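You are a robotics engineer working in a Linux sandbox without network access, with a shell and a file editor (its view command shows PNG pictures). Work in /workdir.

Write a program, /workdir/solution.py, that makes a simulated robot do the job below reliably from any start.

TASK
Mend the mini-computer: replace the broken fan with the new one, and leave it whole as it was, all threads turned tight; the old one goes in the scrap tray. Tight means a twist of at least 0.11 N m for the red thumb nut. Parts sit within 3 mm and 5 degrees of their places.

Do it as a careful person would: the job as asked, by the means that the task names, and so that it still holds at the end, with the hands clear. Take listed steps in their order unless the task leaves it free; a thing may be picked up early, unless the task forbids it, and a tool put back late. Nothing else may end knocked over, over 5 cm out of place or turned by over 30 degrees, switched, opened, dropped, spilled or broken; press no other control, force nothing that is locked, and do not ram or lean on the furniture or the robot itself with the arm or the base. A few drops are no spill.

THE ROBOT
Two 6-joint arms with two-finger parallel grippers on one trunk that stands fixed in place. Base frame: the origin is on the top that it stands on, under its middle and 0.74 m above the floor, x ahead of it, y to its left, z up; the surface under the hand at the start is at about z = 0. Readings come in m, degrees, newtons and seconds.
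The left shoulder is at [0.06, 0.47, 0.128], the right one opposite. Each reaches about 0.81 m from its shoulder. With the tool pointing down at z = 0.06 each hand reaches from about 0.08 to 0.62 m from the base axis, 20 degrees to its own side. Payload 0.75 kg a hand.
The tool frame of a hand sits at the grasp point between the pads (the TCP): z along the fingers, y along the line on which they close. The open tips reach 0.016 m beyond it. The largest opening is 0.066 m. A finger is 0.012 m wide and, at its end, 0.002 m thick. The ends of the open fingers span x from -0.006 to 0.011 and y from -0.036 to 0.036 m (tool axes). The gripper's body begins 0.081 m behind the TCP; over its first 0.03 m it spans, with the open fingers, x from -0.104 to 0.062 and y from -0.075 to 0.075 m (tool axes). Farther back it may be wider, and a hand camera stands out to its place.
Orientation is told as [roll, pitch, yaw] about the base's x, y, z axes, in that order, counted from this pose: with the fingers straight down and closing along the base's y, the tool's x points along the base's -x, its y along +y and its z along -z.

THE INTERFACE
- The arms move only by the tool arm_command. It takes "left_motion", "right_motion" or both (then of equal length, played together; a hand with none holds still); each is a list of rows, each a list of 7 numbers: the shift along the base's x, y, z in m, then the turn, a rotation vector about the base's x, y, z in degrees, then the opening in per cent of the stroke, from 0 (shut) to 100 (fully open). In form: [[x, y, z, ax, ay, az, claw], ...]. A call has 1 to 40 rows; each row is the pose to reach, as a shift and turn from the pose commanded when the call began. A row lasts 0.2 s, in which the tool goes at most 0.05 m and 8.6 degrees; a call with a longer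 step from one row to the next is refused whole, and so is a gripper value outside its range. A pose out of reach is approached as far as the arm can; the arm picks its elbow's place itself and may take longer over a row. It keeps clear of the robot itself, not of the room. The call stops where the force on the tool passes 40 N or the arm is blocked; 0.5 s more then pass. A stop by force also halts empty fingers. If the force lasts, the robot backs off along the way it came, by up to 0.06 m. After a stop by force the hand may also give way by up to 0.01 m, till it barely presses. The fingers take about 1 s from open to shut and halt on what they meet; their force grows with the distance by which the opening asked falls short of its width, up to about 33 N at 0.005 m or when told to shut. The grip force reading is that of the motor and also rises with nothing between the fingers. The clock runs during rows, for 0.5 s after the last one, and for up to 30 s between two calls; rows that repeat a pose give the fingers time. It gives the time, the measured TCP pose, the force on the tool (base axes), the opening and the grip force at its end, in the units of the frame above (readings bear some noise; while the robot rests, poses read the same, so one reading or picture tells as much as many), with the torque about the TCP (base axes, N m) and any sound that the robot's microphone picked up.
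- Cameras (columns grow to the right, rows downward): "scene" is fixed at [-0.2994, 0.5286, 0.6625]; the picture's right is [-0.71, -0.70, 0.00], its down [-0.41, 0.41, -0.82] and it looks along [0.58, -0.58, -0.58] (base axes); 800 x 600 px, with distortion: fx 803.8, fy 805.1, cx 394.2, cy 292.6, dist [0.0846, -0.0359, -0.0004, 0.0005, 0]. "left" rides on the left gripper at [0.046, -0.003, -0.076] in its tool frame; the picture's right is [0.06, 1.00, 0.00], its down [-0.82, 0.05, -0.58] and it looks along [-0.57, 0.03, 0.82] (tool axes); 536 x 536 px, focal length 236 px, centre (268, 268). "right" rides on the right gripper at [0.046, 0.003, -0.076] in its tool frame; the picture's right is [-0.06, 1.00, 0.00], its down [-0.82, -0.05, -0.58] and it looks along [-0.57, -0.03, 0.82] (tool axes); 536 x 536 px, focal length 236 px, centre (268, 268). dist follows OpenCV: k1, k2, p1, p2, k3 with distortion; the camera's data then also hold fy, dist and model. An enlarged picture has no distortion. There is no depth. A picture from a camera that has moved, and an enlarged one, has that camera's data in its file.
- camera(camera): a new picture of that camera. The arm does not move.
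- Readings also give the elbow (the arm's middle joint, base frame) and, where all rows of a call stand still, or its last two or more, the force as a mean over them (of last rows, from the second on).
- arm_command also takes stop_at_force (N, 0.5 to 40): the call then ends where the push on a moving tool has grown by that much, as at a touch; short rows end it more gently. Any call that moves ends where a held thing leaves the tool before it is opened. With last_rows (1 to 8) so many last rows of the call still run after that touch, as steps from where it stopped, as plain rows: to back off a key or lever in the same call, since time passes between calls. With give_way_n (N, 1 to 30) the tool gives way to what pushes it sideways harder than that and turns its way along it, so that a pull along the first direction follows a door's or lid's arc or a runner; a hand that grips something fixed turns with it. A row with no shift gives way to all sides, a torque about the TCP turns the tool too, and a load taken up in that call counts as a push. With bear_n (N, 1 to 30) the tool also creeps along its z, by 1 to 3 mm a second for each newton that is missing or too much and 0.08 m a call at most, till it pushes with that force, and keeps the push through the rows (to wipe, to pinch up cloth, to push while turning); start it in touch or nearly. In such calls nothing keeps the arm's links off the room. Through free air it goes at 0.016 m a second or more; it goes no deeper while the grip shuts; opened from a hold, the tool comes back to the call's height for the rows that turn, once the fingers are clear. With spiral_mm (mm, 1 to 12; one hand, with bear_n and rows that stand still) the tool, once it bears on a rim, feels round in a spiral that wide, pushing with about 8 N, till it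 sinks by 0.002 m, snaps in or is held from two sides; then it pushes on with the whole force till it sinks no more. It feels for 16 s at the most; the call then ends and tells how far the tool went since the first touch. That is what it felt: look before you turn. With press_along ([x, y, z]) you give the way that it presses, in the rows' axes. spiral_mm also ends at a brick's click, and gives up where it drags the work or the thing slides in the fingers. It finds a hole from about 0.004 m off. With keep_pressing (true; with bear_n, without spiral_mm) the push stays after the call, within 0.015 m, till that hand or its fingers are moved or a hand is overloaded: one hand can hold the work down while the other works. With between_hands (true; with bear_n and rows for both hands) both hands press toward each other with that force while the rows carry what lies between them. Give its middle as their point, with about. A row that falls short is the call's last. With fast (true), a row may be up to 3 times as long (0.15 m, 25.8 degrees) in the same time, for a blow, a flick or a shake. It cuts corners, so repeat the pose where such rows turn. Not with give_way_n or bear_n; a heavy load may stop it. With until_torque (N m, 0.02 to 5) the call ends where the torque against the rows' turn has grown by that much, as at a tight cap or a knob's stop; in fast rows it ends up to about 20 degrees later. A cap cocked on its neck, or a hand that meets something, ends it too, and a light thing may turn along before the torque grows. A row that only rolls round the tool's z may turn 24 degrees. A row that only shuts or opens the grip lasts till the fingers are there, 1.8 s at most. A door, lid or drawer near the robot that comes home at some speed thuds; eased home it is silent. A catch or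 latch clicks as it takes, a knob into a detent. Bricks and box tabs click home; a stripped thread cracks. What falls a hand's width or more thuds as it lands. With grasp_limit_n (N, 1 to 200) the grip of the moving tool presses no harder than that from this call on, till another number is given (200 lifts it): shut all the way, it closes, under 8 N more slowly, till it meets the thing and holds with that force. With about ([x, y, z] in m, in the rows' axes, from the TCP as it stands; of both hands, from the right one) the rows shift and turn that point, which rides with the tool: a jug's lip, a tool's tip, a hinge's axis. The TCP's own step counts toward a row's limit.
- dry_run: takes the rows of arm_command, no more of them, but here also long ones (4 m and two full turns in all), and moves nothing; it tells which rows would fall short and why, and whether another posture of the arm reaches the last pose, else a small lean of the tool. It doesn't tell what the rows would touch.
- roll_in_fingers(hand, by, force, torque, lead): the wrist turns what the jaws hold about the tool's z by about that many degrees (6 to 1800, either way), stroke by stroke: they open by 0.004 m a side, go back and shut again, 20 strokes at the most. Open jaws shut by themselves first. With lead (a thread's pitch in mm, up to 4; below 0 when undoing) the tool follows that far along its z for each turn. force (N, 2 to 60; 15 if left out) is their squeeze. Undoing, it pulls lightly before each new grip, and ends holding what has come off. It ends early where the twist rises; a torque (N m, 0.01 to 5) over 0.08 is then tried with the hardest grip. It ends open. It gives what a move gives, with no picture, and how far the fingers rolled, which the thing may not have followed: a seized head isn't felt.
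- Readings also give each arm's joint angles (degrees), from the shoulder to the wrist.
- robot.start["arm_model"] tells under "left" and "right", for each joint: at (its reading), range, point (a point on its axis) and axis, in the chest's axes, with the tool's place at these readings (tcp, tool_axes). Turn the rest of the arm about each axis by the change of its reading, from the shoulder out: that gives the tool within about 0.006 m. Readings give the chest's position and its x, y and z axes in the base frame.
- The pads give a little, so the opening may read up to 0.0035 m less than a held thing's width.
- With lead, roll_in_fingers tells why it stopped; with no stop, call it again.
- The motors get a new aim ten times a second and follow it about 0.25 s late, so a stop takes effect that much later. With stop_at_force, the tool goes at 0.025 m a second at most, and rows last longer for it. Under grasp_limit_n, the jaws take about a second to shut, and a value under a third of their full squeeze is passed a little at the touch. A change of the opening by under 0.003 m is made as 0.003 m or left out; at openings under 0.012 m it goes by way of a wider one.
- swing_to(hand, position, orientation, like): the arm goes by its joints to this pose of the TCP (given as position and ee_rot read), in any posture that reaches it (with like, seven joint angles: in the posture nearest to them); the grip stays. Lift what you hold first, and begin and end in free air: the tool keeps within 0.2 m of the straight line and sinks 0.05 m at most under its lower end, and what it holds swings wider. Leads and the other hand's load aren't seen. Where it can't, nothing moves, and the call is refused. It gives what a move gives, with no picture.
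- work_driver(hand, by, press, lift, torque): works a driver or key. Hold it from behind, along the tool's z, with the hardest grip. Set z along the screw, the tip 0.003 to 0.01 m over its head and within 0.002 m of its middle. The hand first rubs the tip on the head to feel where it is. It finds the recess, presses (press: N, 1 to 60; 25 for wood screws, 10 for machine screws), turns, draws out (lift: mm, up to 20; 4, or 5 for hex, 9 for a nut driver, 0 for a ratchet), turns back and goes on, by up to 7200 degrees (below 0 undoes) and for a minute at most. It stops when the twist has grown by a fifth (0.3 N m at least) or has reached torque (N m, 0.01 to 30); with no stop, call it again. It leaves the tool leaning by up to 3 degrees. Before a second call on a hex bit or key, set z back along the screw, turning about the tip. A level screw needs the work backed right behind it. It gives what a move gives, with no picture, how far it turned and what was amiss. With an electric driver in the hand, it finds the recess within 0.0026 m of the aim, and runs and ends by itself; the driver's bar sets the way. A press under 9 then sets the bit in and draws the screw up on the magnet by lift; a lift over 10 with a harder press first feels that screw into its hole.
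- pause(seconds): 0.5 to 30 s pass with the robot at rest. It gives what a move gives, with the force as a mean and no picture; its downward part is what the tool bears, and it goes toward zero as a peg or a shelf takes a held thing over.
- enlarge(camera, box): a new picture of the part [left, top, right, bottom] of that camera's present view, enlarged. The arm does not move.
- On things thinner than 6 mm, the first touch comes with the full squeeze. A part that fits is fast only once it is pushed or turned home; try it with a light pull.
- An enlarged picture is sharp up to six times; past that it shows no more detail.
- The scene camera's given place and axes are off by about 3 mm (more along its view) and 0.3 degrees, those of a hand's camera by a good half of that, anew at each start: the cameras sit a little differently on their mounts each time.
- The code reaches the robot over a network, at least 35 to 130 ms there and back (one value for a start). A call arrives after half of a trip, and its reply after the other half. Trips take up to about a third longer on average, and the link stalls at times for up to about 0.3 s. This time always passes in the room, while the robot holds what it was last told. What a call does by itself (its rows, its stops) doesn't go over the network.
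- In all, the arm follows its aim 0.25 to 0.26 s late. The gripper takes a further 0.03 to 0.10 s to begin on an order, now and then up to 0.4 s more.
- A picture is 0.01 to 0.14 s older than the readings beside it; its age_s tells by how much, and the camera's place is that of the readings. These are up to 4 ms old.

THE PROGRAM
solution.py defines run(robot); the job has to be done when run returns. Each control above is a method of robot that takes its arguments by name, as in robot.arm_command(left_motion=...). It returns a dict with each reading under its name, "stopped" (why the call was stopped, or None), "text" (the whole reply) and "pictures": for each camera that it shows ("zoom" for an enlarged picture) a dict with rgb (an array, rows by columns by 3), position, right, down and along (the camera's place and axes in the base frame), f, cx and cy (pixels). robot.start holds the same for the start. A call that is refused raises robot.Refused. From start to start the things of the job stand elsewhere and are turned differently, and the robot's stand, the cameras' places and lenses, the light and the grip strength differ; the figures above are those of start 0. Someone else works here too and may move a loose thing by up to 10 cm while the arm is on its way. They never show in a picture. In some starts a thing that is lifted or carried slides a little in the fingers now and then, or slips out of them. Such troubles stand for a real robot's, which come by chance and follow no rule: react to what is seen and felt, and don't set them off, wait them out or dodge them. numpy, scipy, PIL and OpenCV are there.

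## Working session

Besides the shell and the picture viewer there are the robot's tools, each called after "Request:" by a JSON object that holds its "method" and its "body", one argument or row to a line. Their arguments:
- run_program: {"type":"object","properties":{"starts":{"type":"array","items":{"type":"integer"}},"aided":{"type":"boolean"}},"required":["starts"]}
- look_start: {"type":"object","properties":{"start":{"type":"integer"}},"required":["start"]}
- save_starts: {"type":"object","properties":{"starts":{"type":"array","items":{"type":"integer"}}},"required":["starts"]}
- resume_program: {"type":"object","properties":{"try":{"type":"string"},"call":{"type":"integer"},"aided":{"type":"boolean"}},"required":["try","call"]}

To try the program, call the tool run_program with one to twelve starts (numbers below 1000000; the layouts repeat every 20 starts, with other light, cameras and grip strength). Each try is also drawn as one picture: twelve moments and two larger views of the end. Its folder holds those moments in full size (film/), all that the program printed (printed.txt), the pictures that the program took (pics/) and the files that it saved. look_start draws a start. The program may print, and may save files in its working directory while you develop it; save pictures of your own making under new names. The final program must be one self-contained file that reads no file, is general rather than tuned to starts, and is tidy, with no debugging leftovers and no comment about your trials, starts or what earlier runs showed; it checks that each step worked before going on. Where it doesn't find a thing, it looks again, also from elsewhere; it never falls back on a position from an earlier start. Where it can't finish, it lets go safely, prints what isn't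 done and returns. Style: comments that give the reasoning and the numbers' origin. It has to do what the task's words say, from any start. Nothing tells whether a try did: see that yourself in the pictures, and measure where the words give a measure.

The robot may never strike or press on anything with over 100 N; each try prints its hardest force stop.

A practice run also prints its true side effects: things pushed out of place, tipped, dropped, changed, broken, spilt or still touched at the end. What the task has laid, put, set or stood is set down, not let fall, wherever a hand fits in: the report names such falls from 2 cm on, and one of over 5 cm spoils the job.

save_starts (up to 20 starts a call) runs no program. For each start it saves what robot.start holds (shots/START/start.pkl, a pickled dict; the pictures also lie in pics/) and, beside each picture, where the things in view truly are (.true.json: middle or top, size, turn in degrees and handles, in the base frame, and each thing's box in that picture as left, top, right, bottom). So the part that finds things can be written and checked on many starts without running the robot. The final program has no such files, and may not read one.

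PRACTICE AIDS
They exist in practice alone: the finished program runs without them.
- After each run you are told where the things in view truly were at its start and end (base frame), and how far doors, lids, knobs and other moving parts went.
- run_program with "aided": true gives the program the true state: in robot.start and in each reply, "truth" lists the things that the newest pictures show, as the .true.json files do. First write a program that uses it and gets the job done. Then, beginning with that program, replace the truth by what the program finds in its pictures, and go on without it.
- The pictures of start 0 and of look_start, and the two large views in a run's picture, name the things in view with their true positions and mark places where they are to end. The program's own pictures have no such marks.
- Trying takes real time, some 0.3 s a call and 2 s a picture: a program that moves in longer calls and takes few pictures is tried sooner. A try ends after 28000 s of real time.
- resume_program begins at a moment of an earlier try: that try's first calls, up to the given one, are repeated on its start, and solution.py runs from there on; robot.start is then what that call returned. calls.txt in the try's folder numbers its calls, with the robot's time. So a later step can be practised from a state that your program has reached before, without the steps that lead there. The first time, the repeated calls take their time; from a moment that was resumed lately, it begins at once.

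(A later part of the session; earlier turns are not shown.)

```bash
cd /workdir && cat src/25_shapes.py src/30_kin.py src/40_arm.py
```

```text
# ---------------------------------------------------------------- the shapes (mm)

def finger_edges(width):
    """The outline of both fingers as their own camera sees them, in tool axes."""
    near_tip, far_tip = np.array([8.55, -0.09, 16.2]), np.array([-1.5, 0.07, 15.5])
    back, front = np.array([12.55, -12.6, -6.75]), np.array([-17.1, -4.33, -26.75])
    point, out, along = [], [], []
    for side in np.array([[1, 1, 1], [1, -1, 1]]):
        for a, b, o, t in ((near_tip, back, (1, 0, 1), np.linspace(0.06, 0.8, 20)),
                           (near_tip, far_tip, (0, 1, 0.3), np.linspace(0.2, 0.8, 8)),
                           (far_tip, front, (0, 1, 0), np.linspace(0.05, 0.95, 30))):
            point += list(((a + t[:, None] * (b - a)) * MM - [0, width / 2, 0]) * side)
            out += [o * side] * len(t)
            along += [(b - a) * side / norm(b - a)] * len(t)
    return Edges(point, out, LIGHTER, along=along)


def finger_bodies(width):
    """Corner points of two convex bodies that cover the fingers in their own camera's picture."""
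    corners = np.array([[8.6, 0, 16.2], [-1.5, 0, 15.5], [14, -12.6, -6.8], [14, -80, -6.8],
                        [-25, -6.5, -48], [-25, -80, -48]]) * MM - [0, width / 2, 0]
    return [corners, corners * [1, -1, 1]]


class Shape:
    """What a thing looks like. Its origin is the middle of its underside.

    outline is searched for and detail only helps the last fit; period (degrees) is the turn after
    which it looks the same, half and height (mm) give a box round it, and sure is the match from
    which a fit needs no second thought. A patch of stripes is searched for by its outline, with
    the gaps closed, or the fit would lock on to the wrong stripe."""

    def __init__(self, outline, detail, period, half, height, sure, striped=None, blue=None):
        self.outline = outline + striped if striped else outline
        self.edges = outline + detail if detail else outline
        self.period, self.sure, self.stripes = period, sure, 4.5 * MM if striped else 0
        self.blue = blue
        self.top = max(height * MM, self.edges.point[:, 2].max())
        corners = np.array([[1, 1], [1, -1], [-1, -1], [-1, 1]]) * half
        if not period:
            corners = circle(half, 0, ANY, n=12).point[:, :2] / MM
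        self.radius = norm(corners[0]) * MM
        self.body = np.array([[*c, z] for c in corners for z in (0, height)]) * MM
        self.grain = np.clip(self.radius / 14, 2 * MM, 4 * MM)


def grille():
    """The lid's eleven bright bars, 1.8 mm wide and 4.5 mm apart, in a ring of 25 mm radius."""
    point, out = [], []
    for x in np.arange(-5, 6) * 4.5:
        half = np.sqrt(25 ** 2 - x ** 2)
        for side in (-1, 1):
            point += [(x + side * 0.9, y * half, 16.8) for y in (-0.6, 0.6)]
            point += [(x, side * half, 17)]
            out += [(side, 0, 0)] * 2 + [(x / 25, side * half / 25, 0)]
    return Edges(np.array(point) * MM, out, -LIGHTER)


def fan_shape(label_tone, blue):
    """A fan is known by its hub's label and its four screw holes, whatever it lies on."""
    holes = [circle(1.65, 12, LIGHTER, at=(x, y), n=8) for x in (-20.3, 20.3) for y in (-20.3, 20.3)]
    return Shape(sum(holes, rectangle(25, 12, ANY, corner=5, n=8) + circle(8.2, 12, label_tone, n=32)),
                 circle(23.4, 12, ANY, n=32), 90, 25, 12, 0.55, blue=blue)


STUDS = [(58, 58), (-58, -58)]
# A nut rises by this much, in turns of 0.8 mm, before it is off its thread.
THREAD, PITCH = 5 * MM, 0.8 * MM
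LID_EDGES = rectangle(70, 3, LIGHTER - BLUER / 2, drop=3)
LID_SHAPE = Shape(LID_EDGES, grille(), 180, 70, 3, 0.75, striped=circle(24.5, 17, -LIGHTER, n=64))
NUT_SHAPE = Shape(circle(8.7, 13.2, -REDDER, drop=13.2, n=32) + circle(2.8, 14, WARMER, n=16),
                  circle(8.2, 14, ANY, n=32), 0, 9, 14, 0.45)
# From afar only the nuts tell which of the lid's diagonals is which.
SHUT_SHAPE = Shape(sum((circle(8.6, 16.2, -REDDER, drop=13.2, at=stud, n=24) for stud in STUDS),
                       LID_EDGES), None, 180, 70, 3, 0.75)
CASE_SHAPE = Shape(rectangle(67, 42, LIGHTER - BLUER / 4),
                   sum((circle(5.9, 42, -LIGHTER, at=stud, n=16) for stud in STUDS), rectangle(70, 42, ANY, n=16)),
                   180, 70, 53, 0.65)
DUCT_SHAPE = Shape(rectangle(27.5, 5.5, ANY, drop=5.5, n=16) + circle(21, 17, LIGHTER, n=32),
                   circle(23.7, 17, -LIGHTER, n=24), 90, 27.5, 17, 0.55)
NEW_FAN_SHAPE, OLD_FAN_SHAPE = fan_shape(BLUER, True), fan_shape(-LIGHTER, False)
# From afar the holes don't show, but the new fan's blue blades do.
FAN_EDGES = rectangle(25, 12, LIGHTER, drop=12, corner=5, n=16)
FAR_NEW_FAN_SHAPE = Shape(FAN_EDGES + circle(8.2, 12, BLUER, n=24), circle(23.4, 12, ANY, n=24), 90, 25, 12, 0.6, blue=True)
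FAR_OLD_FAN_SHAPE = Shape(FAN_EDGES + circle(8.2, 12, -LIGHTER, n=24), circle(23.4, 12, ANY, n=24), 90, 25, 12, 0.6, blue=False)
TRAY_SHAPE = Shape(rectangle((54.5, 47), 26, -REDDER, drop=21.5, corner=12), None,
                   180, (55, 47.5), 26, 0.8)
STUD_SHAPE = Shape(circle(2.5, 7.2, -LIGHTER, drop=7.2, n=24), None, 0, 2.5, 8, 0.5)


# ---------------------------------------------------------------- the arms' kinematics

class Chain:
    """An arm's six joints (the model's third is fixed); angles in degrees."""

    def __init__(self, model, chest):
        self.used = [i for i, (low, high) in enumerate(model["range"]) if high > low]
        self.at, self.range = (np.array(model[k], float)[self.used] for k in ("at", "range"))
        self.axis = np.array(model["axis"], float)[self.used]
        self.axis /= norm(self.axis, axis=1, keepdims=True)
        self.point = np.array(model["point"])[self.used] + chest
        self.tool = from_axes(model["tool_axes"], np.array(model["tcp"]) + chest)

    def frames(self, q):
        """The tool's pose, and each joint's axis and a point on it."""
        T, axes, points = np.eye(4), [], []
        turns = Rotation.from_rotvec(self.axis * (q - self.at)[:, None], degrees=True).as_matrix()
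        for R, axis, point in zip(turns, self.axis, self.point):
            axes.append(T[:3, :3] @ axis)
            points.append(apply(T, point))
            step = np.eye(4)
            step[:3, :3], step[:3, 3] = R, point - R @ point
            T = T @ step
        return T @ self.tool, np.array(axes), np.array(points)

    def forward(self, q):
        return self.frames(q)[0]

    def jacobian(self, q):
        """The tool's shift (m) and turn (degrees) for one degree of each joint."""
        T, axes, points = self.frames(q)
        return np.vstack([np.radians(np.cross(axes, T[:3, 3] - points)).T, axes.T])

    def inverse(self, T, q):
        """The angles nearest to q that give pose T, or None. The roll may lie outside its range."""
        for _ in range(60):
            step = gap(self.forward(q), T)
            if norm(step[:3]) < 1e-6 and norm(step[3:]) < 1e-3:
                return q
            step = np.linalg.lstsq(self.jacobian(q), step, rcond=1e-9)[0]
            q = q + step * min(1, 20 / abs(step).max())
            q = np.r_[np.clip(q[:5], *self.range[:5].T), wrap(q[5])]
        return None


# ---------------------------------------------------------------- moving an arm

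class Mishap(Exception):
    """A step didn't work, but may be tried again."""


class Link:
    """The robot with its latest readings and the sounds so far."""

    def __init__(self, robot):
        self.robot, self.reading, self.heard = robot, dict(robot.start), ""

    def call(self, control, **arguments):
        reply = getattr(self.robot, control)(**arguments)
        self.reading.update(reply)
        self.heard += str(reply.get("heard") or "")
        return reply


STROKE = 0.066
# How far each joint trails its aim through friction, in degrees; refined while the arm moves.
FRICTION = np.array([0.15, 0.8, 0.4, 0.17, 0.17, 0.15])
# Any move also ends about 0.5 mm and 0.15 degrees off by chance; this is as much for each joint.
SCATTER = np.array([0.1, 0.14, 0.2, 0.16, 0.2, 0.15])


class Mover:
    """Brings an arm's read pose to where it is wanted.

    A joint comes to rest short of its aim by its sag under gravity plus its friction against the
    way it came. Both are estimated after each free move, and the next aim leads by as much."""

    def __init__(self, link, side):
        self.link, self.side = link, side
        self.chain = Chain(link.reading["arm_model"][side], np.array(link.reading["chest position"]))
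        self.lag = np.c_[np.zeros(6), FRICTION]
        self.lag_spread = np.array([np.diag([1.0, (0.3 * f) ** 2]) for f in FRICTION])
        self.command = pose(self.value("position")) @ FINGERS_DOWN
        self.command_known = False
        self.opening = STROKE

    def value(self, name):
        return self.link.reading[f"{self.side}_{name}"]

    @property
    def read(self):
        T = pose(self.value("position"))
        T[:3, :3] = Rotation.from_euler("xyz", self.value("ee_rot"), degrees=True).as_matrix()
        return T @ FINGERS_DOWN

    @property
    def joints(self):
        told = np.array(self.value("joint angles"), float)[self.chain.used]
        exact = self.chain.inverse(self.read, told)
        return told if exact is None else exact

    def send(self, poses, **options):
        """Command these poses, one to a row, in as few calls as may be. Gives the last reply."""
        while True:
            # A rotation vector from the call's first pose is only unique below half a turn.
            rows = []
            for T in poses[:40]:
                step = gap(self.command, T)
                if norm(step[3:]) > 165:
                    break
                rows.append([*step.tolist(), float(100 * self.opening / STROKE)])
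            reply = self.link.call("arm_command", **{f"{self.side}_motion": rows}, **options)
            if reply["stopped"]:
                self.command = self.chain.forward(self.joints + self.lag[:, 0])
                self.command_known = False
                self.lag_spread[:, 0, 0] += 0.3
                return reply
            self.command, poses = poses[len(rows) - 1], poses[len(rows):]
            if not poses:
                return reply

    def drive(self, q, step=0.03, free=True, **options):
        """Move the joints evenly to q, with the tool going about step (m) in a row."""
        start = self.joints
        way = np.sign(q - start) * (abs(q - start) > 0.3 * SCATTER)
        lead = self.lag[:, 0] + way * self.lag[:, 1]
        length = norm(gap(self.chain.forward(start), self.chain.forward(q))[:3])
        poses = [self.command]
        for share in np.linspace(0, 1, 2 + int(max(length / step, abs(q - start).max() / 7)))[1:]:
            last = poses[-1]
            leg = gap(last, self.chain.forward(start + share * (q - start) + lead))
            rows = 1 + int(max(norm(leg[:3]) / 0.048, norm(leg[3:]) / 8.4))
            poses += [moved(last, leg * (k + 1) / rows) for k in range(rows)]
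        reply = self.send(poses[1:], **options)
        if free and not reply["stopped"]:
            self.learn(start, way, q + lead)
        return reply

    def learn(self, start, way, aim):
        """One Kalman step on each joint's sag and friction."""
        now = self.joints
        travel = abs(now - start)
        for j in range(6):
            came = way[j] or np.sign(now[j] - start[j]) * (travel[j] > 0.15)
            # The load on the joints changes with the whole posture.
            drift = min(1.0, 0.03 + 0.025 * travel[1:5].max() + 0.002 * travel[5]) * FRICTION[j]
            self.lag_spread[j] += np.diag([drift + 0.01, 0.2 * drift]) ** 2
            if came:
                h, P = np.array([1.0, came]), self.lag_spread[j]
                gain = P @ h / (h @ P @ h + SCATTER[j] ** 2)
                self.lag[j] += gain * (aim[j] - now[j] - h @ self.lag[j])
                self.lag_spread[j] = P - np.outer(gain, h @ P)
        self.lag[:, 1] = np.clip(self.lag[:, 1], 0.6 * FRICTION, 1.6 * FRICTION)

    def get_in_step(self):
        """After a stop the commanded pose is only roughly known; a swing on the spot sets it."""
        if not self.command_known:
            T = self.chain.forward(self.joints + self.lag[:, 0])
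            angles = Rotation.from_matrix((T @ FINGERS_DOWN)[:3, :3]).as_euler("xyz", degrees=True)
            try:
                self.link.call("swing_to", hand=self.side, position=T[:3, 3].tolist(),
                               orientation=angles.tolist(), like=list(self.value("joint angles")))
            except self.link.robot.Refused:
                return
            self.command, self.command_known = T, True
            self.lag_spread[:, 0, 0] += 0.3

    def relax(self):
        """Aim each joint at where it is, so that none is on the point of slipping."""
        return self.drive(self.joints, free=False)

    def roll(self, angle, pace=23.0, **options):
        """Turn the last joint alone, anticlockwise as seen from above."""
        rows = 1 + int(abs(angle) / pace)
        return self.send([self.command @ spun(-angle * (k + 1) / rows) for k in range(rows)], **options)

    def set_fingers(self, opening, **options):
        self.opening = min(opening, STROKE)
        self.send([self.command], **options)
        return self.value("grip_width")
```

```bash
cd /workdir && cat src/45_eye.py src/50_bench.py
```

```text
# The part of a hand camera's picture that holds the finger tips and what lies between them.
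CLOSE_UP = [118, 30, 418, 330]
# With the fingers straight down an arm reaches 0.575 m from its shoulder, at 0.12 m height.
REACH = 0.562
# The roll joint ends at 175 degrees.
ROLL = 165


class ArmError:
    """What was measured at one place: the tool's true height and tilt (about and across the arm's
    line) less the read ones, with the doubt in both."""

    def __init__(self, place, value, height_doubt, tilt_doubt):
        self.place, self.value = place, value
        self.height_doubt, self.tilt_doubt = height_doubt, tilt_doubt

    def way_to(self, T):
        return np.hypot(apart(self.place, T), 0.5 * (self.place[2, 3] - T[2, 3]))


class Arm(Mover):
    """An arm that corrects its read pose by what its own camera sees.

    The tool truly lies some millimetres and degrees from where it is read, by an error that
    changes little within one work place. Its sideways part cancels, because each thing is seen by
    the hand that takes it. Its height and tilt are measured on things that rest level."""

    def __init__(self, link, side):
        super().__init__(link, side)
        self.shoulder = pose(self.chain.point[0] * [1, 1, 0])
        self.home = flat(0.30, 0.9 * self.shoulder[1, 3], 0.25, 0) @ FINGERS_DOWN
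        self.load, self.grip = None, np.eye(4)
        self.error = ArmError(self.read, np.zeros(3), 4 * MM, 2.5)
        self.errors = [self.error]
        # The camera sits a little differently on its mount each time; the fingers show how.
        picture = link.reading["pictures"][side]
        self.told_mount = inv(self.read) @ View.told_pose(picture)
        fingers = refine(View(picture, self.told_mount), finger_edges(self.value("grip_width")),
                         np.eye(4), 6 * MM, [2 * MM] * 3 + [0.2] * 3)
        self.mount = inv(fingers.pose) @ self.told_mount

    def error_axes(self, T):
        """Turns an error's value into a step for moved."""
        out = (T[:3, 3] - self.shoulder[:3, 3]) * [1, 1, 0] / apart(T, self.shoulder)
        return np.array([[*UP, 0, 0, 0], [0, 0, 0, *out], [0, 0, 0, *np.cross(UP, out)]]).T

    def corrected(self, T, sign=1):
        return moved(T, sign * self.error_axes(T) @ self.error.value)

    @property
    def tool(self):
        return self.corrected(self.read)

    def recall_error(self, T):
        self.error = min(self.errors, key=lambda error: error.way_to(T))

    def reaches(self, T, margin=0.0):
        return 0.2 < apart(T, self.shoulder) < REACH - margin

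    def within(self, T, reach):
        """T, drawn in toward the shoulder if it lies beyond this reach."""
        inward = (self.shoulder - T)[:3, 3] * [1, 1, 0] * max(1 - reach / apart(T, self.shoulder), 0)
        return pose(inward) @ T

    def solve(self, T):
        """The joint angles for tool pose T, or None."""
        q = self.chain.inverse(self.corrected(T, -1), self.joints)
        return q if q is not None and abs(q[5]) < ROLL + 8 else None

    def go(self, T, **options):
        q = self.solve(T)
        if q is None:
            raise Mishap(f"a pose is out of the {self.side} arm's reach")
        return self.drive(q, **options)

    def send(self, poses, **options):
        reply = super().send(poses, **options)
        if self.load and self.value("grip_width") < self.load.width - 6 * MM:
            part, self.load = self.load, None
            part.lay(levelled(self.tool @ self.grip, 0))
            raise Missing(part, "slipped out of the fingers")
        if reply["stopped"] and "until_torque" not in options:
            raise Mishap(f"the {self.side} arm was stopped ({reply['stopped']})")
        return reply

    def settle(self, T, tolerance, lever=0.03, height=MM):
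        """Go to T, anew till nothing within lever of the TCP is off sideways by over tolerance.
        Each try comes from above, so that the joints' friction acts the same way each time."""
        for _ in range(6):
            miss = gap(self.tool, T)
            sideways = np.hypot(norm(miss[:2]), np.radians(miss[5]) * lever)
            if sideways < tolerance and abs(miss[2]) < height and norm(miss[3:]) < 1.2:
                break
            if miss[2] > -4 * MM:
                self.go(raised(T, 6 * MM), step=0.01)
            self.go(T, step=0.01)

    def view(self, close=False):
        """A picture from where the hand is, with the fingers marked as hiding the room."""
        reply = (self.link.call("enlarge", camera=self.side, box=CLOSE_UP) if close
                 else self.link.call("camera", camera=self.side))
        picture, = reply["pictures"].values()
        tool = self.corrected(View.told_pose(picture) @ inv(self.told_mount))
        view = View(picture, tool @ self.mount)
        for body in finger_bodies(self.value("grip_width")):
            view.hide(apply(tool, body))
        return view

    def doubt(self, T, shift, turn):
        """The doubt in a thing at T as this hand sees it. The error changes by about 1 mm and
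        0.3 degrees for each 50 mm that the hand has gone since it was measured."""
        way = self.error.way_to(self.read)
        tilt = np.hypot(self.error.tilt_doubt, 6 * way)
        height = norm([self.error.height_doubt, 0.02 * way, np.radians(tilt) * apart(T, self.read)])
        return np.array([shift, shift, height, tilt, tilt, turn])

    def level_by(self, view, fit, height, tilt=True):
        """Correct the arm's error and the view so that the fitted thing lies at its height and,
        with tilt, level. Gives the thing's pose."""
        tool, spread = view.pose @ inv(self.mount), np.sqrt(np.diag(fit.spread))
        step = np.r_[0, 0, 0, np.degrees(np.cross(fit.pose[:3, 2], UP)) * tilt]
        step[2] = height - (moved(tool, step) @ inv(tool) @ fit.pose)[2, 3]
        view.pose = moved(tool, step) @ self.mount
        tilt_doubt = max(*spread[3:5], 0.3) if tilt else self.doubt(tool, 0, 0)[3]
        height_doubt = max(spread[2], 0.5 * MM, np.radians(tilt_doubt) * apart(tool, fit.pose))
        self.error = ArmError(tool, self.error.value + step @ self.error_axes(tool), height_doubt, tilt_doubt)
        self.errors = [e for e in self.errors if e.way_to(tool) > 0.04] + [self.error]
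        return levelled(moved(tool, step) @ inv(tool) @ fit.pose, height)

    def inspect_load(self, view, shape, local):
        """Measure how the held thing sits in the fingers by a shape at local in its frame, and
        mark it as hiding the room."""
        tool = view.pose @ inv(self.mount)
        for slack in (1, 4):
            fit = locate(view, shape, tool @ self.grip @ local, slack * np.array([MM, MM, MM, 0.7, 0.7, 0.7]))
            if fit.match > shape.sure:
                break
        if fit.match < 0.9 * shape.sure:
            raise Mishap(f"the {self.load.name} sits badly in the fingers")
        self.grip = inv(tool) @ fit.pose @ inv(local)
        view.hide(apply(fit.pose, shape.body))

    def lower(self, T, above, below):
        """Lower the tool in steps from above over T until it touches something, to below under T
        at the most. Gives how far over T it stands.

        The arm gives 1 mm for 2 to 4 N, so a touch shows as a growing force or as a shortfall."""
        idle = None
        for height in np.arange(above, -below - 3 * MM, -3 * MM):
            self.go(raised(T, height), free=False)
            over, push = self.tool[2, 3] - T[2, 3], self.value("ft_force")[2]
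            idle = push if idle is None else idle
            if over - height > 3.5 * MM or (over - height > 1.5 * MM and push - idle > 4):
                break
        return over


# ---------------------------------------------------------------- the bench and what lies on it

class Missing(Mishap):
    """A thing isn't where it was thought to be."""

    def __init__(self, thing, what="isn't where it was"):
        super().__init__(f"the {thing.name} {what}")
        thing.lost = True


class Thing:
    """A thing that lies on the bench, or on another thing with which it then moves."""

    def __init__(self, name, shape):
        self.name, self.shape = name, shape
        self.on, self.local, self.lost, self.was_seen = None, flat(0.3, 0, 0, 0), True, False

    @property
    def pose(self):
        return self.on.pose @ self.local if self.on else self.local

    def lay(self, local, on=None):
        self.local, self.on, self.lost = local, on, False

    def seen_at(self, T):
        if self.on:
            self.on.seen_at(T @ inv(self.local))
        else:
            self.lay(T)


class Part(Thing):
    """A thing that is taken: its width between the pads, the TCP's height over its underside,
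    its seat in the case and how far over that it first meets the case (all in mm)."""

    def __init__(self, name, shape, width, hold, seat, entry):
        super().__init__(name, shape)
        self.width, self.hold, self.entry = width * MM, hold * MM, entry * MM
        self.seat = pose(np.array(seat) * MM)

    def grasp(self, yaw):
        """The tool's pose in the part's frame. The pads' middle is 2.5 mm from the TCP, but a nut
        has to sit on the roll axis."""
        ahead = 2.5 * MM if self.shape.period else 0.3 * MM
        return flat(0, 0, self.hold, yaw) @ FINGERS_DOWN @ pose((-ahead, 0, 0))


# The bench top in front of the robot, as a grid of cells.
CELL = 5 * MM
CELLS = np.mgrid[-20:125, -125:126, 0:1][..., 0].transpose(1, 2, 0) * CELL
# Points in the tool frame under the gripper's body, which stands out 0.104 m to one side,
# and under the open fingers, which spread as they rise.
BODY = np.array([[x, y, 0] for x in (-120, -100, -80) for y in (-50, -25, 0, 25, 50)]) * MM
FINGERS = np.array([[x, y, 0] for x in (-12, 0, 15) for y in (-60, -50, -40, 40, 50, 60)]) * MM


def at_cells(grid, points):
    i = np.round((points[..., :2] - CELLS[0, 0, :2]) / CELL).astype(int)
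    return grid[np.clip(i[..., 0], 0, grid.shape[0] - 1), np.clip(i[..., 1], 0, grid.shape[1] - 1)]


def bare_cells(view):
    """The cells that show as bare bench: the largest patch of the picture without any edge."""
    light = np.log(cv2.GaussianBlur(view.smooth, (0, 0), 1.2)).mean(-1)
    steep = np.hypot(*(cv2.Sobel(light, -1, *d) / 8 for d in ((1, 0), (0, 1))))
    even = cv2.erode(((steep < 0.016) & (view.hidden == 0)).astype(np.uint8), np.ones((3, 3)))
    k, seen = view.index(view.project(CELLS))
    patch = cv2.connectedComponents(even, connectivity=4)[1].ravel()[k] * seen
    return patch == 1 + np.bincount(patch.ravel(), minlength=2)[1:].argmax()


class Bench:
    """Where the things are, and where there is room."""

    def __init__(self, robot):
        self.link = Link(robot)
        self.arms = [Arm(self.link, side) for side in ("left", "right")]
        self.tray = Thing("scrap tray", TRAY_SHAPE)
        # While it is shut, the case is taken by the boss on its lid.
        self.case = Part("case", CASE_SHAPE, 56, 64.5, (0, 0, 0), 0)
        self.lid = Part("lid", LID_SHAPE, 56, 22.5, (0, 0, 42), 11)
        self.duct = Part("air duct", DUCT_SHAPE, 47.4, 24, (0, 0, 32), 4)
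        self.old_fan = Part("broken fan", OLD_FAN_SHAPE, 50, 23, (0, 0, 24), 3.5)
        self.new_fan = Part("new fan", NEW_FAN_SHAPE, 50, 23, (0, 0, 24), 3.5)
        # A nut's seat is where it rests loose on its thread's start.
        self.nuts = [Part("thumb nut", NUT_SHAPE, 17.5, 18.5, (*stud, 50), 3) for stud in STUDS]
        for part in (self.lid, self.duct, self.old_fan):
            part.lay(part.seat, self.case)
        for nut in self.nuts:
            nut.lay(raised(nut.seat, -THREAD), self.case)
        self.things = [self.case, self.tray, self.lid, self.duct, self.old_fan, self.new_fan, *self.nuts]
        self.bare = np.zeros(CELLS.shape[:2], bool)

    def landmark(self, thing):
        """The thing whose fit tells best where this one is."""
        if self.case in (thing, thing.on):
            return self.lid if self.lid.on else self.case
        return thing

    def footprints(self, margin, but=()):
        """The cells that the known things cover."""
        covered = np.zeros_like(self.bare)
        for thing in self.things:
            if not (thing.on or thing in but or any(arm.load is thing for arm in self.arms)):
                local = abs(apply(inv(thing.pose), CELLS))[..., :2]
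                covered |= (local < abs(thing.shape.body[:, :2]).max(0) + margin).all(-1)
        return covered

    def scene(self):
        return View(self.link.call("camera", camera="scene")["pictures"]["scene"])

    def survey(self):
        """With both hands out of the way, map the bare bench and find what is lost."""
        for arm in self.arms:
            self.go_home(arm)
        views = [self.scene()] + [arm.view() for arm in self.arms]
        bare = np.any([bare_cells(view) for view in views], axis=0).astype(np.uint8)
        self.bare = cv2.morphologyEx(bare, cv2.MORPH_CLOSE, np.ones((3, 3))) > 0
        for thing in self.things:
            if thing.lost:
                self.find(thing, views[0])

    def find(self, thing, scene):
        """Search the whole work area in the scene picture, then from each hand at several places."""
        mark = self.landmark(thing)
        shape = {self.new_fan: FAR_NEW_FAN_SHAPE, self.old_fan: FAR_OLD_FAN_SHAPE}.get(mark, mark.shape)
        if mark is self.lid and all(nut.on for nut in self.nuts):
            shape = SHUT_SHAPE
        middle = flat(0.28, 0.06, mark.pose[2, 3], yaw_of(mark.pose))
        # Once the case is known, its two diagonals mustn't be mixed up.
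        turn = 12 if self.case in (mark, mark.on) and self.case.was_seen else 90
        fit = locate(scene, shape, middle, [0.12, 0.12, 3 * MM, 0.4, 0.4, turn])
        for x, y in ((0.25, 0.2), (0.38, 0.25), (0.2, 0.05), (0.2, -0.1), (0.36, -0.16)):
            if fit.match > 0.9 * shape.sure and fit.shown > 0.6:
                break
            above = flat(x, y, 0.18, 0) @ FINGERS_DOWN
            arm = min(self.arms, key=lambda arm: apart(arm.shoulder, above))
            self.travel(arm, above)
            under = levelled(above, middle[2, 3])
            fit = locate(arm.view(), shape, under, arm.doubt(under, 0.07, turn))
            self.go_home(arm)
        if fit.match < 0.9 * shape.sure or fit.shown < 0.6:
            raise Missing(thing, "is nowhere to be seen")
        mark.seen_at(levelled(fit.pose, middle[2, 3]))
        thing.lost, thing.was_seen = False, True

    def picture(self, arm, close=False):
        """A view from a hand, after measuring how its load sits in the fingers."""
        view = arm.view(close)
        if arm.load is self.case:
            arm.inspect_load(view, LID_SHAPE, self.lid.seat)
        elif arm.load:
            arm.inspect_load(view, arm.load.shape, np.eye(4))
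        return view

    def look(self, arm, thing, shift=2 * MM, mark=None):
        """Correct a thing's pose, and the arm's error, by a picture from where the hand is."""
        mark = mark or self.landmark(thing)
        view = self.picture(arm, close=mark in self.nuts)
        # A small thing's own fit is too poor in tilt, so a large one nearby has to give it.
        small = mark.shape.radius < 0.05
        if small and mark not in self.nuts and arm.doubt(mark.pose, 0, 0)[3] > 1:
            for large in (self.landmark(self.case), self.tray):
                fit = locate(view, large.shape, large.pose, arm.doubt(large.pose, 8 * MM, 3))
                if fit.match > large.shape.sure and fit.shown > 0.6:
                    arm.level_by(view, fit, large.pose[2, 3])
                    break
        steady = np.where(small, [1, 1, 1, 0.1, 0.1, 1], 1)
        fit = locate(view, mark.shape, mark.pose, arm.doubt(mark.pose, shift, 2 + 300 * shift) * steady)
        if fit.match < mark.shape.sure:
            # Someone may have moved it by up to 0.1 m.
            far = locate(view, mark.shape, mark.pose, [0.04, 0.04, 4 * MM, 2.5, 2.5, 12] * steady)
            if far.match > mark.shape.sure and far.shown > 0.55:
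                fit = far
        if fit.match < 0.75 * mark.shape.sure or fit.shown < 0.1:
            raise Missing(mark.on or mark)
        mark.seen_at(arm.level_by(view, fit, mark.pose[2, 3], tilt=not small))
        return view

    def overlook(self, arm, T):
        """Take a hand, turned as in T, to where its camera sees the whole case, and look."""
        T = pose(self.case.pose[:3, 3] + 0.15 * UP - T[:3, 3]) @ T @ pose((-0.01, 0, 0))
        self.travel(arm, arm.within(T, REACH - 0.02))
        self.look(arm, self.case, 8 * MM)

    def awkwardness(self, arm, T):
        """How much a tool pose crowds the things round it and the end of the roll joint."""
        q = arm.solve(T)
        if q is None or abs(q[5]) > ROLL - 5:
            return np.inf
        taken = ~self.bare | self.footprints(0)
        strange = ~self.bare & ~self.footprints(0.03)
        by_trunk = np.clip(0.07 - norm(apply(T, BODY)[:, :2], axis=1).min(), 0, None) / 0.01
        return (0.3 * (q[5] / ROLL) ** 2 + at_cells(strange, apply(T, BODY)).mean() + by_trunk
                + 3 * at_cells(taken, apply(T, FINGERS)).mean() * (T[2, 3] < 0.035))

    def room(self, but=()):
        """Each cell's distance from the nearest one that isn't free."""
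        free = (self.bare | self.footprints(0.025) & ~self.footprints(0.025, but)) & ~self.footprints(0, but)
        return cv2.distanceTransform(np.pad(free, 1).astype(np.uint8), cv2.DIST_L2, 5)[1:-1, 1:-1] * CELL

    def spot(self, part, arms, near, turns=(0,), work=()):
        """A free place for a part close to the pose near, within reach of all these arms, and
        with each of the work points (in the part's frame) within reach of one or the other."""
        room, small = self.room([part]), part.shape.radius < 0.05
        half = abs(part.shape.body).max(0)
        under = np.mgrid[-1:1.1:0.5, -1:1.1:0.5, 0:1].reshape(3, -1).T * half

        def reach(arm, point=0):
            return norm(CELLS + point - arm.shoulder[:3, 3], axis=-1)

        best = (np.inf, None)
        for turn in turns:
            yaw = yaw_of(near) + turn
            # The fingers stand out beyond a small part, by up to 28 mm.
            spare = at_cells(room, CELLS[:, :, None] + apply(spun(yaw), under)).min(-1) - 0.012
            cost = (norm(CELLS - near[:3, 3] * [1, 1, 0], axis=-1) + 0.0005 * abs(turn)
                    - (part is not self.case) * 3 * np.minimum(spare, 0.025 + 0.016 * small)
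                    - small * 20 * np.minimum(spare, 0.016))
            good = (spare > 0) & (norm(CELLS, axis=-1) > 0.09 + part.shape.radius)
            for arm in arms:
                cost += 2 * np.maximum(reach(arm) - 0.48, 0) * (part is not self.case)
                cost += 20 * np.maximum(reach(arm) - REACH + 0.02, 0)
                good &= (reach(arm) > 0.24) & (reach(arm) < REACH - 0.008)
            if arms == self.arms[:1] and part is not self.case:
                # What both arms reach stays free for handing things over.
                cost += 2 * np.maximum(REACH + part.shape.radius + 0.04 - reach(self.arms[1]), 0)
            for point in work:
                good &= np.any([reach(arm, apply(spun(yaw), point)) < REACH - 0.025 for arm in self.arms], 0)
            cost[~good] = np.inf
            if cost.min() < best[0]:
                best = cost.min(), flat(*CELLS.reshape(-1, 3)[cost.argmin()], yaw)
        if best[1] is None:
            raise Mishap(f"there is no room for the {part.name}")
        return best[1]

    def travel(self, arm, T):
        """Take the tool to T over the things on the way, but no higher than they call for."""
        here, under = arm.tool, arm.load.hold if arm.load else 0.016
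        way, top = T[:2, 3] - here[:2, 3], 0.0
        for thing in self.things:
            offset = thing.pose[:2, 3] - here[:2, 3]
            nearest = np.clip(offset @ way / max(way @ way, 1e-9), 0, 1) * way
            beside = 0.04 + (arm.load.shape.radius if arm.load else 0.04)
            if not (arm.load and arm.load in (thing, thing.on)) and norm(offset - nearest) < thing.shape.radius + beside:
                top = max(top, thing.pose[2, 3] + thing.shape.top)
        low = top + 0.014 + under
        if norm(way) > 0.015 or norm(gap(here, T)[3:]) > 10:
            if here[2, 3] < low:
                arm.go(raised(here, low - here[2, 3]))
            arm.get_in_step()
            if max(here[2, 3], T[2, 3]) > 0.2:
                # The way from and to home leads over tall things that aren't part of the job.
                end = arm.within(here if T[2, 3] > 0.2 else T, 0.48)
                arm.go(raised(end, 0.19 - end[2, 3]))
            arm.recall_error(T)
            if T[2, 3] < low:
                arm.go(raised(T, low - T[2, 3]))
        arm.go(T)

    def go_home(self, arm):
        if norm(gap(arm.tool, arm.home)[:3]) > 0.03:
            self.travel(arm, arm.home)
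```

```bash
cd /workdir && cat src/60_handling.py src/70_job.py
```

```text
# ---------------------------------------------------------------- taking and placing parts

class Handling(Bench):
    """Takes parts and sets them down. Only one arm works at a time; the other waits at home."""

    def arm_for(self, *places):
        """The first arm that reaches all these places, or None."""
        for margin in (0.02, 0):
            for arm in self.arms:
                if all(arm.reaches(T, margin) for T in places):
                    return arm
        return None

    def clear_for(self, arm):
        for other in self.arms:
            if other is not arm:
                self.go_home(other)

    def best_grasp(self, arm, part, goals):
        """The least awkward grasp, both where the part is and at the best of the goals."""
        # With its corner toward the hand camera, the lid leaves two sides of the case in view.
        yaws = np.arange(0, 360, 90 if part.shape.period else 30) + 45 * (part in (self.lid, self.case))

        def cost(grasp):
            # A round part can be turned any way at its goal.
            return (self.awkwardness(arm, part.pose @ grasp) + (
                min(self.awkwardness(arm, goal @ grasp) for goal in goals) if part.shape.period else 0))

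        return min(map(part.grasp, yaws), key=cost)

    def approach(self, arm, part, grasp_for):
        """Bring the open fingers over a part till it is seen where it was expected."""
        self.clear_for(arm)
        arm.set_fingers(part.width + 18 * MM)
        for _ in range(4):
            expected, grasp = part.pose, grasp_for()
            if self.case in (part, part.on):
                self.overlook(arm, expected @ grasp)
            else:
                self.travel(arm, raised(expected @ grasp, 0.05))
                self.look(arm, part, 8 * MM)
            if apart(expected, part.pose) < 0.025 and abs(wrap(yaw_of(inv(expected) @ part.pose))) < 12:
                expected = part.pose
                self.travel(arm, raised(expected @ grasp, 0.02))
                self.look(arm, part, 4 * MM, part if part in self.nuts else None)
                if apart(expected, part.pose) < 0.012:
                    return grasp
            if not arm.reaches(part.pose):
                break
        raise Mishap(f"the {part.name} keeps out of the {arm.side} hand's way")

    def shut_on(self, arm, part):
        """The pads give, so the opening reads up to 3.5 mm less than the part's width."""
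        width = arm.set_fingers(0)
        if not -4.5 * MM < width - part.width < 2.5 * MM:
            arm.set_fingers(part.width + 18 * MM)
            raise Mishap(f"the fingers didn't shut on the {part.name}")

    def lift(self, arm, part):
        """Lift a gripped part off, and make sure that the case stays behind."""
        arm.load, arm.grip = part, inv(arm.tool) @ part.pose
        arm.grip[1, 3] = 0
        start, was_on = arm.tool, part.on
        part.lay(part.pose)
        arm.go(raised(start, 0.008), step=3 * MM, free=False)
        arm.go(raised(start, 0.02), step=0.01)
        view = self.picture(arm)
        if was_on and part is not self.lid:
            mark = self.landmark(self.case)
            fit = locate(view, mark.shape, raised(mark.pose, 4 * MM), [3 * MM, 3 * MM, 5 * MM, 3, 3, 3])
            if fit.pose[2, 3] - mark.pose[2, 3] > 5 * MM and fit.match > mark.shape.sure:
                arm.go(start, step=3 * MM, free=False)
                part.lay(part.seat, self.case)
                self.let_go(arm)
                raise Mishap(f"the {part.name} didn't come off")

    def take(self, arm, part, goals):
        grasp = self.approach(arm, part, lambda: self.best_grasp(arm, part, goals))
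        arm.settle(raised(part.pose @ grasp, 0.014), 2 * MM, height=3 * MM)
        arm.settle(part.pose @ grasp, 2 * MM)
        arm.relax()
        self.shut_on(arm, part)
        self.lift(arm, part)

    def let_go(self, arm):
        """Ease the push, open the fingers and draw them up clear of the part."""
        width, arm.load = arm.load.width, None
        arm.relax()
        arm.set_fingers(width + 14 * MM)
        arm.go(raised(arm.tool, 0.03), step=0.01)

    def easiest(self, arm, goals):
        return min(goals, key=lambda goal: self.awkwardness(arm, goal @ inv(arm.grip)))

    def set_down(self, arm, goal):
        """Set the load down on the level ground at goal, and let go."""
        part = arm.load
        self.travel(arm, raised(goal, 0.02) @ inv(arm.grip))
        self.picture(arm)
        T = goal @ inv(arm.grip)
        doubt = min(3 * arm.doubt(T, 0, 0)[2], 9 * MM)
        arm.go(raised(T, doubt + 4 * MM), step=0.01)
        over = arm.lower(T, doubt + MM, doubt + 6 * MM)
        if over > doubt + 2 * MM:
            arm.go(raised(T, 0.03))
            raise Mishap(f"something lies where the {part.name} was to go")
        part.lay(levelled(arm.tool @ arm.grip, goal[2, 3]))
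        self.let_go(arm)
        self.look(arm, part)

    def turned(self, part, T):
        """The poses in which a part may lie at T. The lid and the duct keep the way they face."""
        step = 360 if part in (self.lid, self.duct, self.case) else part.shape.period or 30
        return [T @ spun(yaw) for yaw in np.arange(0, 360, step)]

    def find_room(self, part, arms):
        self.survey()
        return self.spot(part, arms, part.pose)

    def put_aside(self, part):
        arm = self.arm_for(part.pose)
        if not arm:
            raise Mishap(f"the {part.name} is out of reach")
        goals = self.turned(part, self.find_room(part, [arm]))
        self.take(arm, part, goals)
        self.set_down(arm, self.easiest(arm, goals))

    def fetch(self, part, goal):
        """Get a part into a hand that reaches the goal, by way of the other hand if need be."""
        if not self.arm_for(part.pose, goal):
            arm = self.arm_for(part.pose)
            if not arm or not self.arm_for(goal):
                raise Mishap(f"the {part.name} or its place is out of reach")
            goals = self.turned(part, self.find_room(part, self.arms))
            self.take(arm, part, goals)
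            self.set_down(arm, self.easiest(arm, goals))
        arm = self.arm_for(part.pose, goal)
        if not arm:
            raise Mishap(f"the {part.name} was handed over out of reach")
        self.take(arm, part, self.turned(part, goal))
        return arm

    def shift_case(self, by):
        self.case.local = pose(by * [1, 1, 0]) @ self.case.local

    def aim(self, arm, tool_at):
        """Measure where the load's seat is from close by. tool_at gives the tool's pose that puts
        the load some height over the seat."""
        part = arm.load
        if part is self.lid:
            # The lid hides the case. It is looked past from two places to one side, and what the
            # distance does to the result is reckoned back to no distance.
            seen = []
            for aside in (0.05, 0.025):
                self.travel(arm, tool_at(part.entry + 4 * MM) @ pose((-aside, 0, 0)))
                self.look(arm, self.case, aside / 10 - MM * (aside < 0.05))
                seen.append(self.case.pose[:3, 3])
            self.shift_case(seen[1] - seen[0])
        elif part in self.nuts:
            # The lid has play on the studs, so the stud itself is sought, just above the held nut.
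            self.look(arm, self.case, 4 * MM)
            arm.settle(tool_at(0.026), 2 * MM, height=2 * MM)
            stud = raised(self.case.pose @ part.seat, -THREAD)
            fit = locate(self.picture(arm, close=True), STUD_SHAPE, stud, [MM, MM, 0.1 * MM, 0.1, 0.1, 0.1])
            if fit.match > STUD_SHAPE.sure and fit.shown > 0.5:
                self.shift_case(fit.pose[:3, 3] - stud[:3, 3])
        else:
            arm.settle(tool_at(part.entry + 6 * MM), 2 * MM, height=2 * MM)
            self.look(arm, self.case)

    def height_over_seat(self, arm):
        """How far the load is over its seat, by a picture that shows both."""
        if arm.load is not self.lid:
            self.look(arm, self.case)
        return (inv(self.case.pose @ arm.load.seat) @ arm.tool @ arm.grip)[2, 3]

    def enter(self, arm):
        """Lower the load into its seat in the case. Gives the tool's pose with the load seated."""
        part = arm.load
        goals = self.turned(part, self.case.pose @ part.seat)
        if part in self.nuts:
            # Only the grille tells the height at a corner of the lid, so the camera has to be on that side.
            goals = [goal for goal in goals if (arm.grip @ inv(goal) @ self.case.pose)[0, 3] > 0.05]
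        seat = inv(self.case.pose) @ self.easiest(arm, goals)

        def tool_at(height):
            return raised(self.case.pose @ seat, height) @ inv(arm.grip)

        if part is not self.lid:
            self.overlook(arm, tool_at(0))
            self.travel(arm, tool_at(0.026))
        for _ in range(5):
            self.aim(arm, tool_at)
            arm.go(tool_at(part.entry + 8 * MM), step=0.01)
            arm.settle(tool_at(part.entry + 2 * MM), 0.6 * MM, part.shape.radius, 1.5 * MM)
            arm.lower(tool_at(0), part.entry - MM, 5 * MM)
            if self.height_over_seat(arm) < 0.6 * part.entry:
                return tool_at(0)
            arm.go(raised(arm.tool, 6 * MM), step=3 * MM, free=False)
        raise Mishap(f"the {part.name} doesn't go into its place")

    def misfit(self, arm, part, view):
        """How far a part lies from its seat, as a shift and turn."""
        seat = self.case.pose @ part.seat
        fit = locate(view, part.shape, seat, [2 * MM, 2 * MM, 2 * MM, 2, 2, 3])
        if fit.match < 0.75 * part.shape.sure:
            return np.full(6, np.inf)
        return gap(seat, fit.pose)


# ---------------------------------------------------------------- the job

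# One stroke of the wrist on a nut, in degrees.
STROKE_TURN = 160
# The task asks for 0.11 N m; the roll joint's friction makes the reading unsure by 0.04 N m.
TIGHT = 0.15


class Repair(Handling):
    def __init__(self, robot):
        super().__init__(robot)
        self.case_was_at = None

    def look_around(self):
        self.survey()
        # The arm with more bare bench round it takes the case apart, as it has room for the parts.
        self.arms.sort(key=lambda arm: -self.bare[norm(CELLS - arm.shoulder[:3, 3], axis=-1) < 0.5].sum())

    def move_case(self, arm, goal):
        self.take(arm, self.case, [goal])
        self.set_down(arm, goal)

    def bring_case_within_reach(self):
        """Move the shut case, if the arms can't work on it where it stands."""
        if self.arms[0].reaches(self.case.pose, 0.01) and all(
                any(arm.reaches(nut.pose, 0.012) for arm in self.arms) for nut in self.nuts):
            return
        arm = self.arm_for(self.case.pose)
        if not arm:
            raise Mishap("the case is out of reach")
        if self.case_was_at is None:
            self.case_was_at = self.case.pose
        self.survey()
        self.move_case(arm, self.spot(self.case, [arm, self.arms[0]], self.case.pose,
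                                      range(-75, 76, 15), [nut.seat[:3, 3] for nut in self.nuts]))

    def put_case_back(self):
        if self.case_was_at is not None:
            self.move_case(self.arm_for(self.case.pose, self.case_was_at), self.case_was_at)

    def over_nut(self, nut, yaw):
        return pose(nut.pose[:3, 3]) @ nut.grasp(yaw)

    def stroke_yaw(self, arm, nut):
        """The tool's yaw in the middle of the least awkward stroke."""
        def cost(yaw):
            q = arm.solve(self.over_nut(nut, yaw))
            if q is None or abs(q[5]) > ROLL - 10 - STROKE_TURN / 2:
                return np.inf
            return sum(self.awkwardness(arm, self.over_nut(nut, yaw + STROKE_TURN * share))
                       for share in (-0.5, -0.25, 0, 0.25, 0.5))

        return min(range(0, 360, 20), key=cost)

    def centre_on(self, arm, nut, yaw):
        """Put the roll axis on the nut's, or each stroke would drag the light case about.
        Gives the nut's height over the lid as seen."""
        fit = locate(arm.view(close=True), NUT_SHAPE, nut.pose, [2 * MM, 2 * MM, 2 * MM, 0.1, 0.1, 0.1])
        if fit.match < NUT_SHAPE.sure:
            raise Missing(self.case)
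        self.shift_case(fit.pose[:3, 3] - nut.pose[:3, 3])
        arm.settle(self.over_nut(nut, yaw), 1.2 * MM, 0, 1.8 * MM)
        return fit.pose[2, 3] - nut.seat[2, 3] + THREAD

    def turn_nut(self, arm, nut, angle, **options):
        """Grip a nut and turn it. Gives how far the hand turned, and whether the twist stopped it."""
        self.shut_on(arm, nut)
        before = arm.joints[5]
        reply = arm.roll(angle, **options)
        turned = np.sign(angle) * abs(arm.joints[5] - before)
        top = nut.seat[2, 3]
        nut.local = levelled(nut.seat, np.clip(nut.local[2, 3] + PITCH * turned / 360, top - THREAD, top))
        return turned, "torque" in (reply["stopped"] or "")

    def turn_back(self, arm, nut, turned):
        arm.set_fingers(nut.width + 12 * MM)
        arm.roll(-turned)

    def come_over_nut(self, nut, side):
        """Bring a hand over a nut on its stud, at one end of its stroke."""
        arm = self.arm_for(nut.pose)
        if not arm:
            raise Mishap("a nut is out of reach")
        yaw = self.stroke_yaw(arm, nut) + side * STROKE_TURN / 2
        self.approach(arm, nut, lambda: inv(nut.pose) @ self.over_nut(nut, yaw))
        arm.settle(raised(self.over_nut(nut, yaw), 0.014), 2 * MM, height=3 * MM)
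        arm.go(self.over_nut(nut, yaw), step=0.01)
        return arm, yaw

    def unscrew(self, nut):
        if not nut.on:
            return
        arm = self.arm_for(nut.pose)
        if not arm:
            raise Mishap("a nut is out of reach")
        goals = self.turned(nut, self.find_room(nut, [arm]))
        arm, yaw = self.come_over_nut(nut, -1)
        # Once the nut is at the top of its thread, half a turn more makes sure that it is off.
        spare = 0
        for _ in range(30):
            height = self.centre_on(arm, nut, yaw)
            at_top = nut.local[2, 3] > nut.seat[2, 3] - 1e-6
            if at_top and height < THREAD - 1.5 * MM:
                nut.local = raised(nut.seat, height - THREAD)
            spare = spare + 1 if at_top else 0
            turned, _ = self.turn_nut(arm, nut, STROKE_TURN)
            if spare and height > THREAD - 1.5 * MM:
                self.lift(arm, nut)
                self.set_down(arm, self.easiest(arm, goals))
                return
            self.turn_back(arm, nut, STROKE_TURN)
        raise Mishap("a nut doesn't come off")

    def scrap_old_fan(self):
        fan = self.old_fan
        arm = self.fetch(fan, raised(self.tray.pose, 4 * MM))
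        goal = self.easiest(arm, self.turned(fan, raised(self.tray.pose, 4 * MM)))
        self.travel(arm, raised(goal, 0.05) @ inv(arm.grip))
        self.look(arm, self.tray, 8 * MM)
        self.set_down(arm, self.easiest(arm, self.turned(fan, raised(self.tray.pose, 4 * MM))))
        fan.lay(inv(self.tray.pose) @ fan.pose, self.tray)

    def fit(self, part):
        """Put a part in its place in the case, and see that it lies there."""
        arm = self.fetch(part, self.case.pose @ part.seat)
        self.link.heard = ""
        T = self.enter(arm)
        if part is self.new_fan:
            for depth in range(6, 31, 3):
                if "snap" in self.link.heard or arm.value("ft_force")[2] > 30:
                    break
                arm.go(raised(T, -depth * MM), free=False)
        part.lay(part.seat, self.case)
        self.let_go(arm)
        view = arm.view() if part is self.lid else self.look(arm, self.case)
        self.misfit(arm, part, view)

    def screw_on(self, nut):
        if not nut.on:
            arm = self.fetch(nut, self.case.pose @ nut.seat)
            self.enter(arm)
            nut.lay(nut.seat, self.case)
            self.let_go(arm)
        arm, yaw = self.come_over_nut(nut, 1)
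        stops = 0
        for _ in range(30):
            height = self.centre_on(arm, nut, yaw)
            # A stop comes 0.25 s late and the twist grows by 0.005 N m a degree, so the last turn is slow.
            low = min(height, nut.local[2, 3] - nut.seat[2, 3] + THREAD) < 0.8 * PITCH
            angle, pace = (STROKE_TURN / 2, 4) if low else (STROKE_TURN, 23)
            turned, tight = self.turn_nut(arm, nut, -angle, pace=pace, until_torque=TIGHT)
            # It counts as tight when it is down on the lid and has stood the twist in two grips running.
            stops = stops + 1 if tight and height < 1.5 * MM else 0
            if stops == 2:
                arm.set_fingers(nut.width + 12 * MM)
                arm.go(raised(arm.tool, 0.03))
                return
            self.turn_back(arm, nut, turned)
        raise Mishap("a nut doesn't get tight")

    def recover(self):
        """Get both hands empty and clear, and find what was lost."""
        for arm in self.arms:
            if arm.load:
                self.set_down(arm, self.easiest(arm, self.turned(
                    arm.load, self.spot(arm.load, [arm], arm.tool @ arm.grip))))
            elif arm.opening == 0:
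                arm.set_fingers(arm.value("grip_width") + 14 * MM)
        self.survey()

    def steps(self):
        first, second = self.nuts
        return [("finding the parts", self.look_around),
                ("bringing the case within reach", self.bring_case_within_reach),
                ("undoing the first nut", lambda: self.unscrew(first)),
                ("undoing the second nut", lambda: self.unscrew(second)),
                ("taking off the lid", lambda: self.put_aside(self.lid)),
                ("taking out the air duct", lambda: self.put_aside(self.duct)),
                ("scrapping the broken fan", self.scrap_old_fan),
                ("pressing in the new fan", lambda: self.fit(self.new_fan)),
                ("putting back the air duct", lambda: self.fit(self.duct)),
                ("putting on the lid", lambda: self.fit(self.lid)),
                ("screwing on the first nut", lambda: self.screw_on(first)),
                ("screwing on the second nut", lambda: self.screw_on(second)),
                ("putting the case back", self.put_case_back)]


def run(robot):
    repair = Repair(robot)
    steps, failures = repair.steps(), 0
    while steps and failures < 2:
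        try:
            if failures:
                repair.recover()
            steps[0][1]()
            steps, failures = steps[1:], 0
        except (Mishap, robot.Refused) as mishap:
            print(f"While {steps[0][0]}: {mishap}.")
            failures += 1
    for arm in repair.arms:
        repair.go_home(arm)
    print("Not done: " + ", ".join(name for name, _ in steps) + "." if steps else "The fan is replaced.")
```

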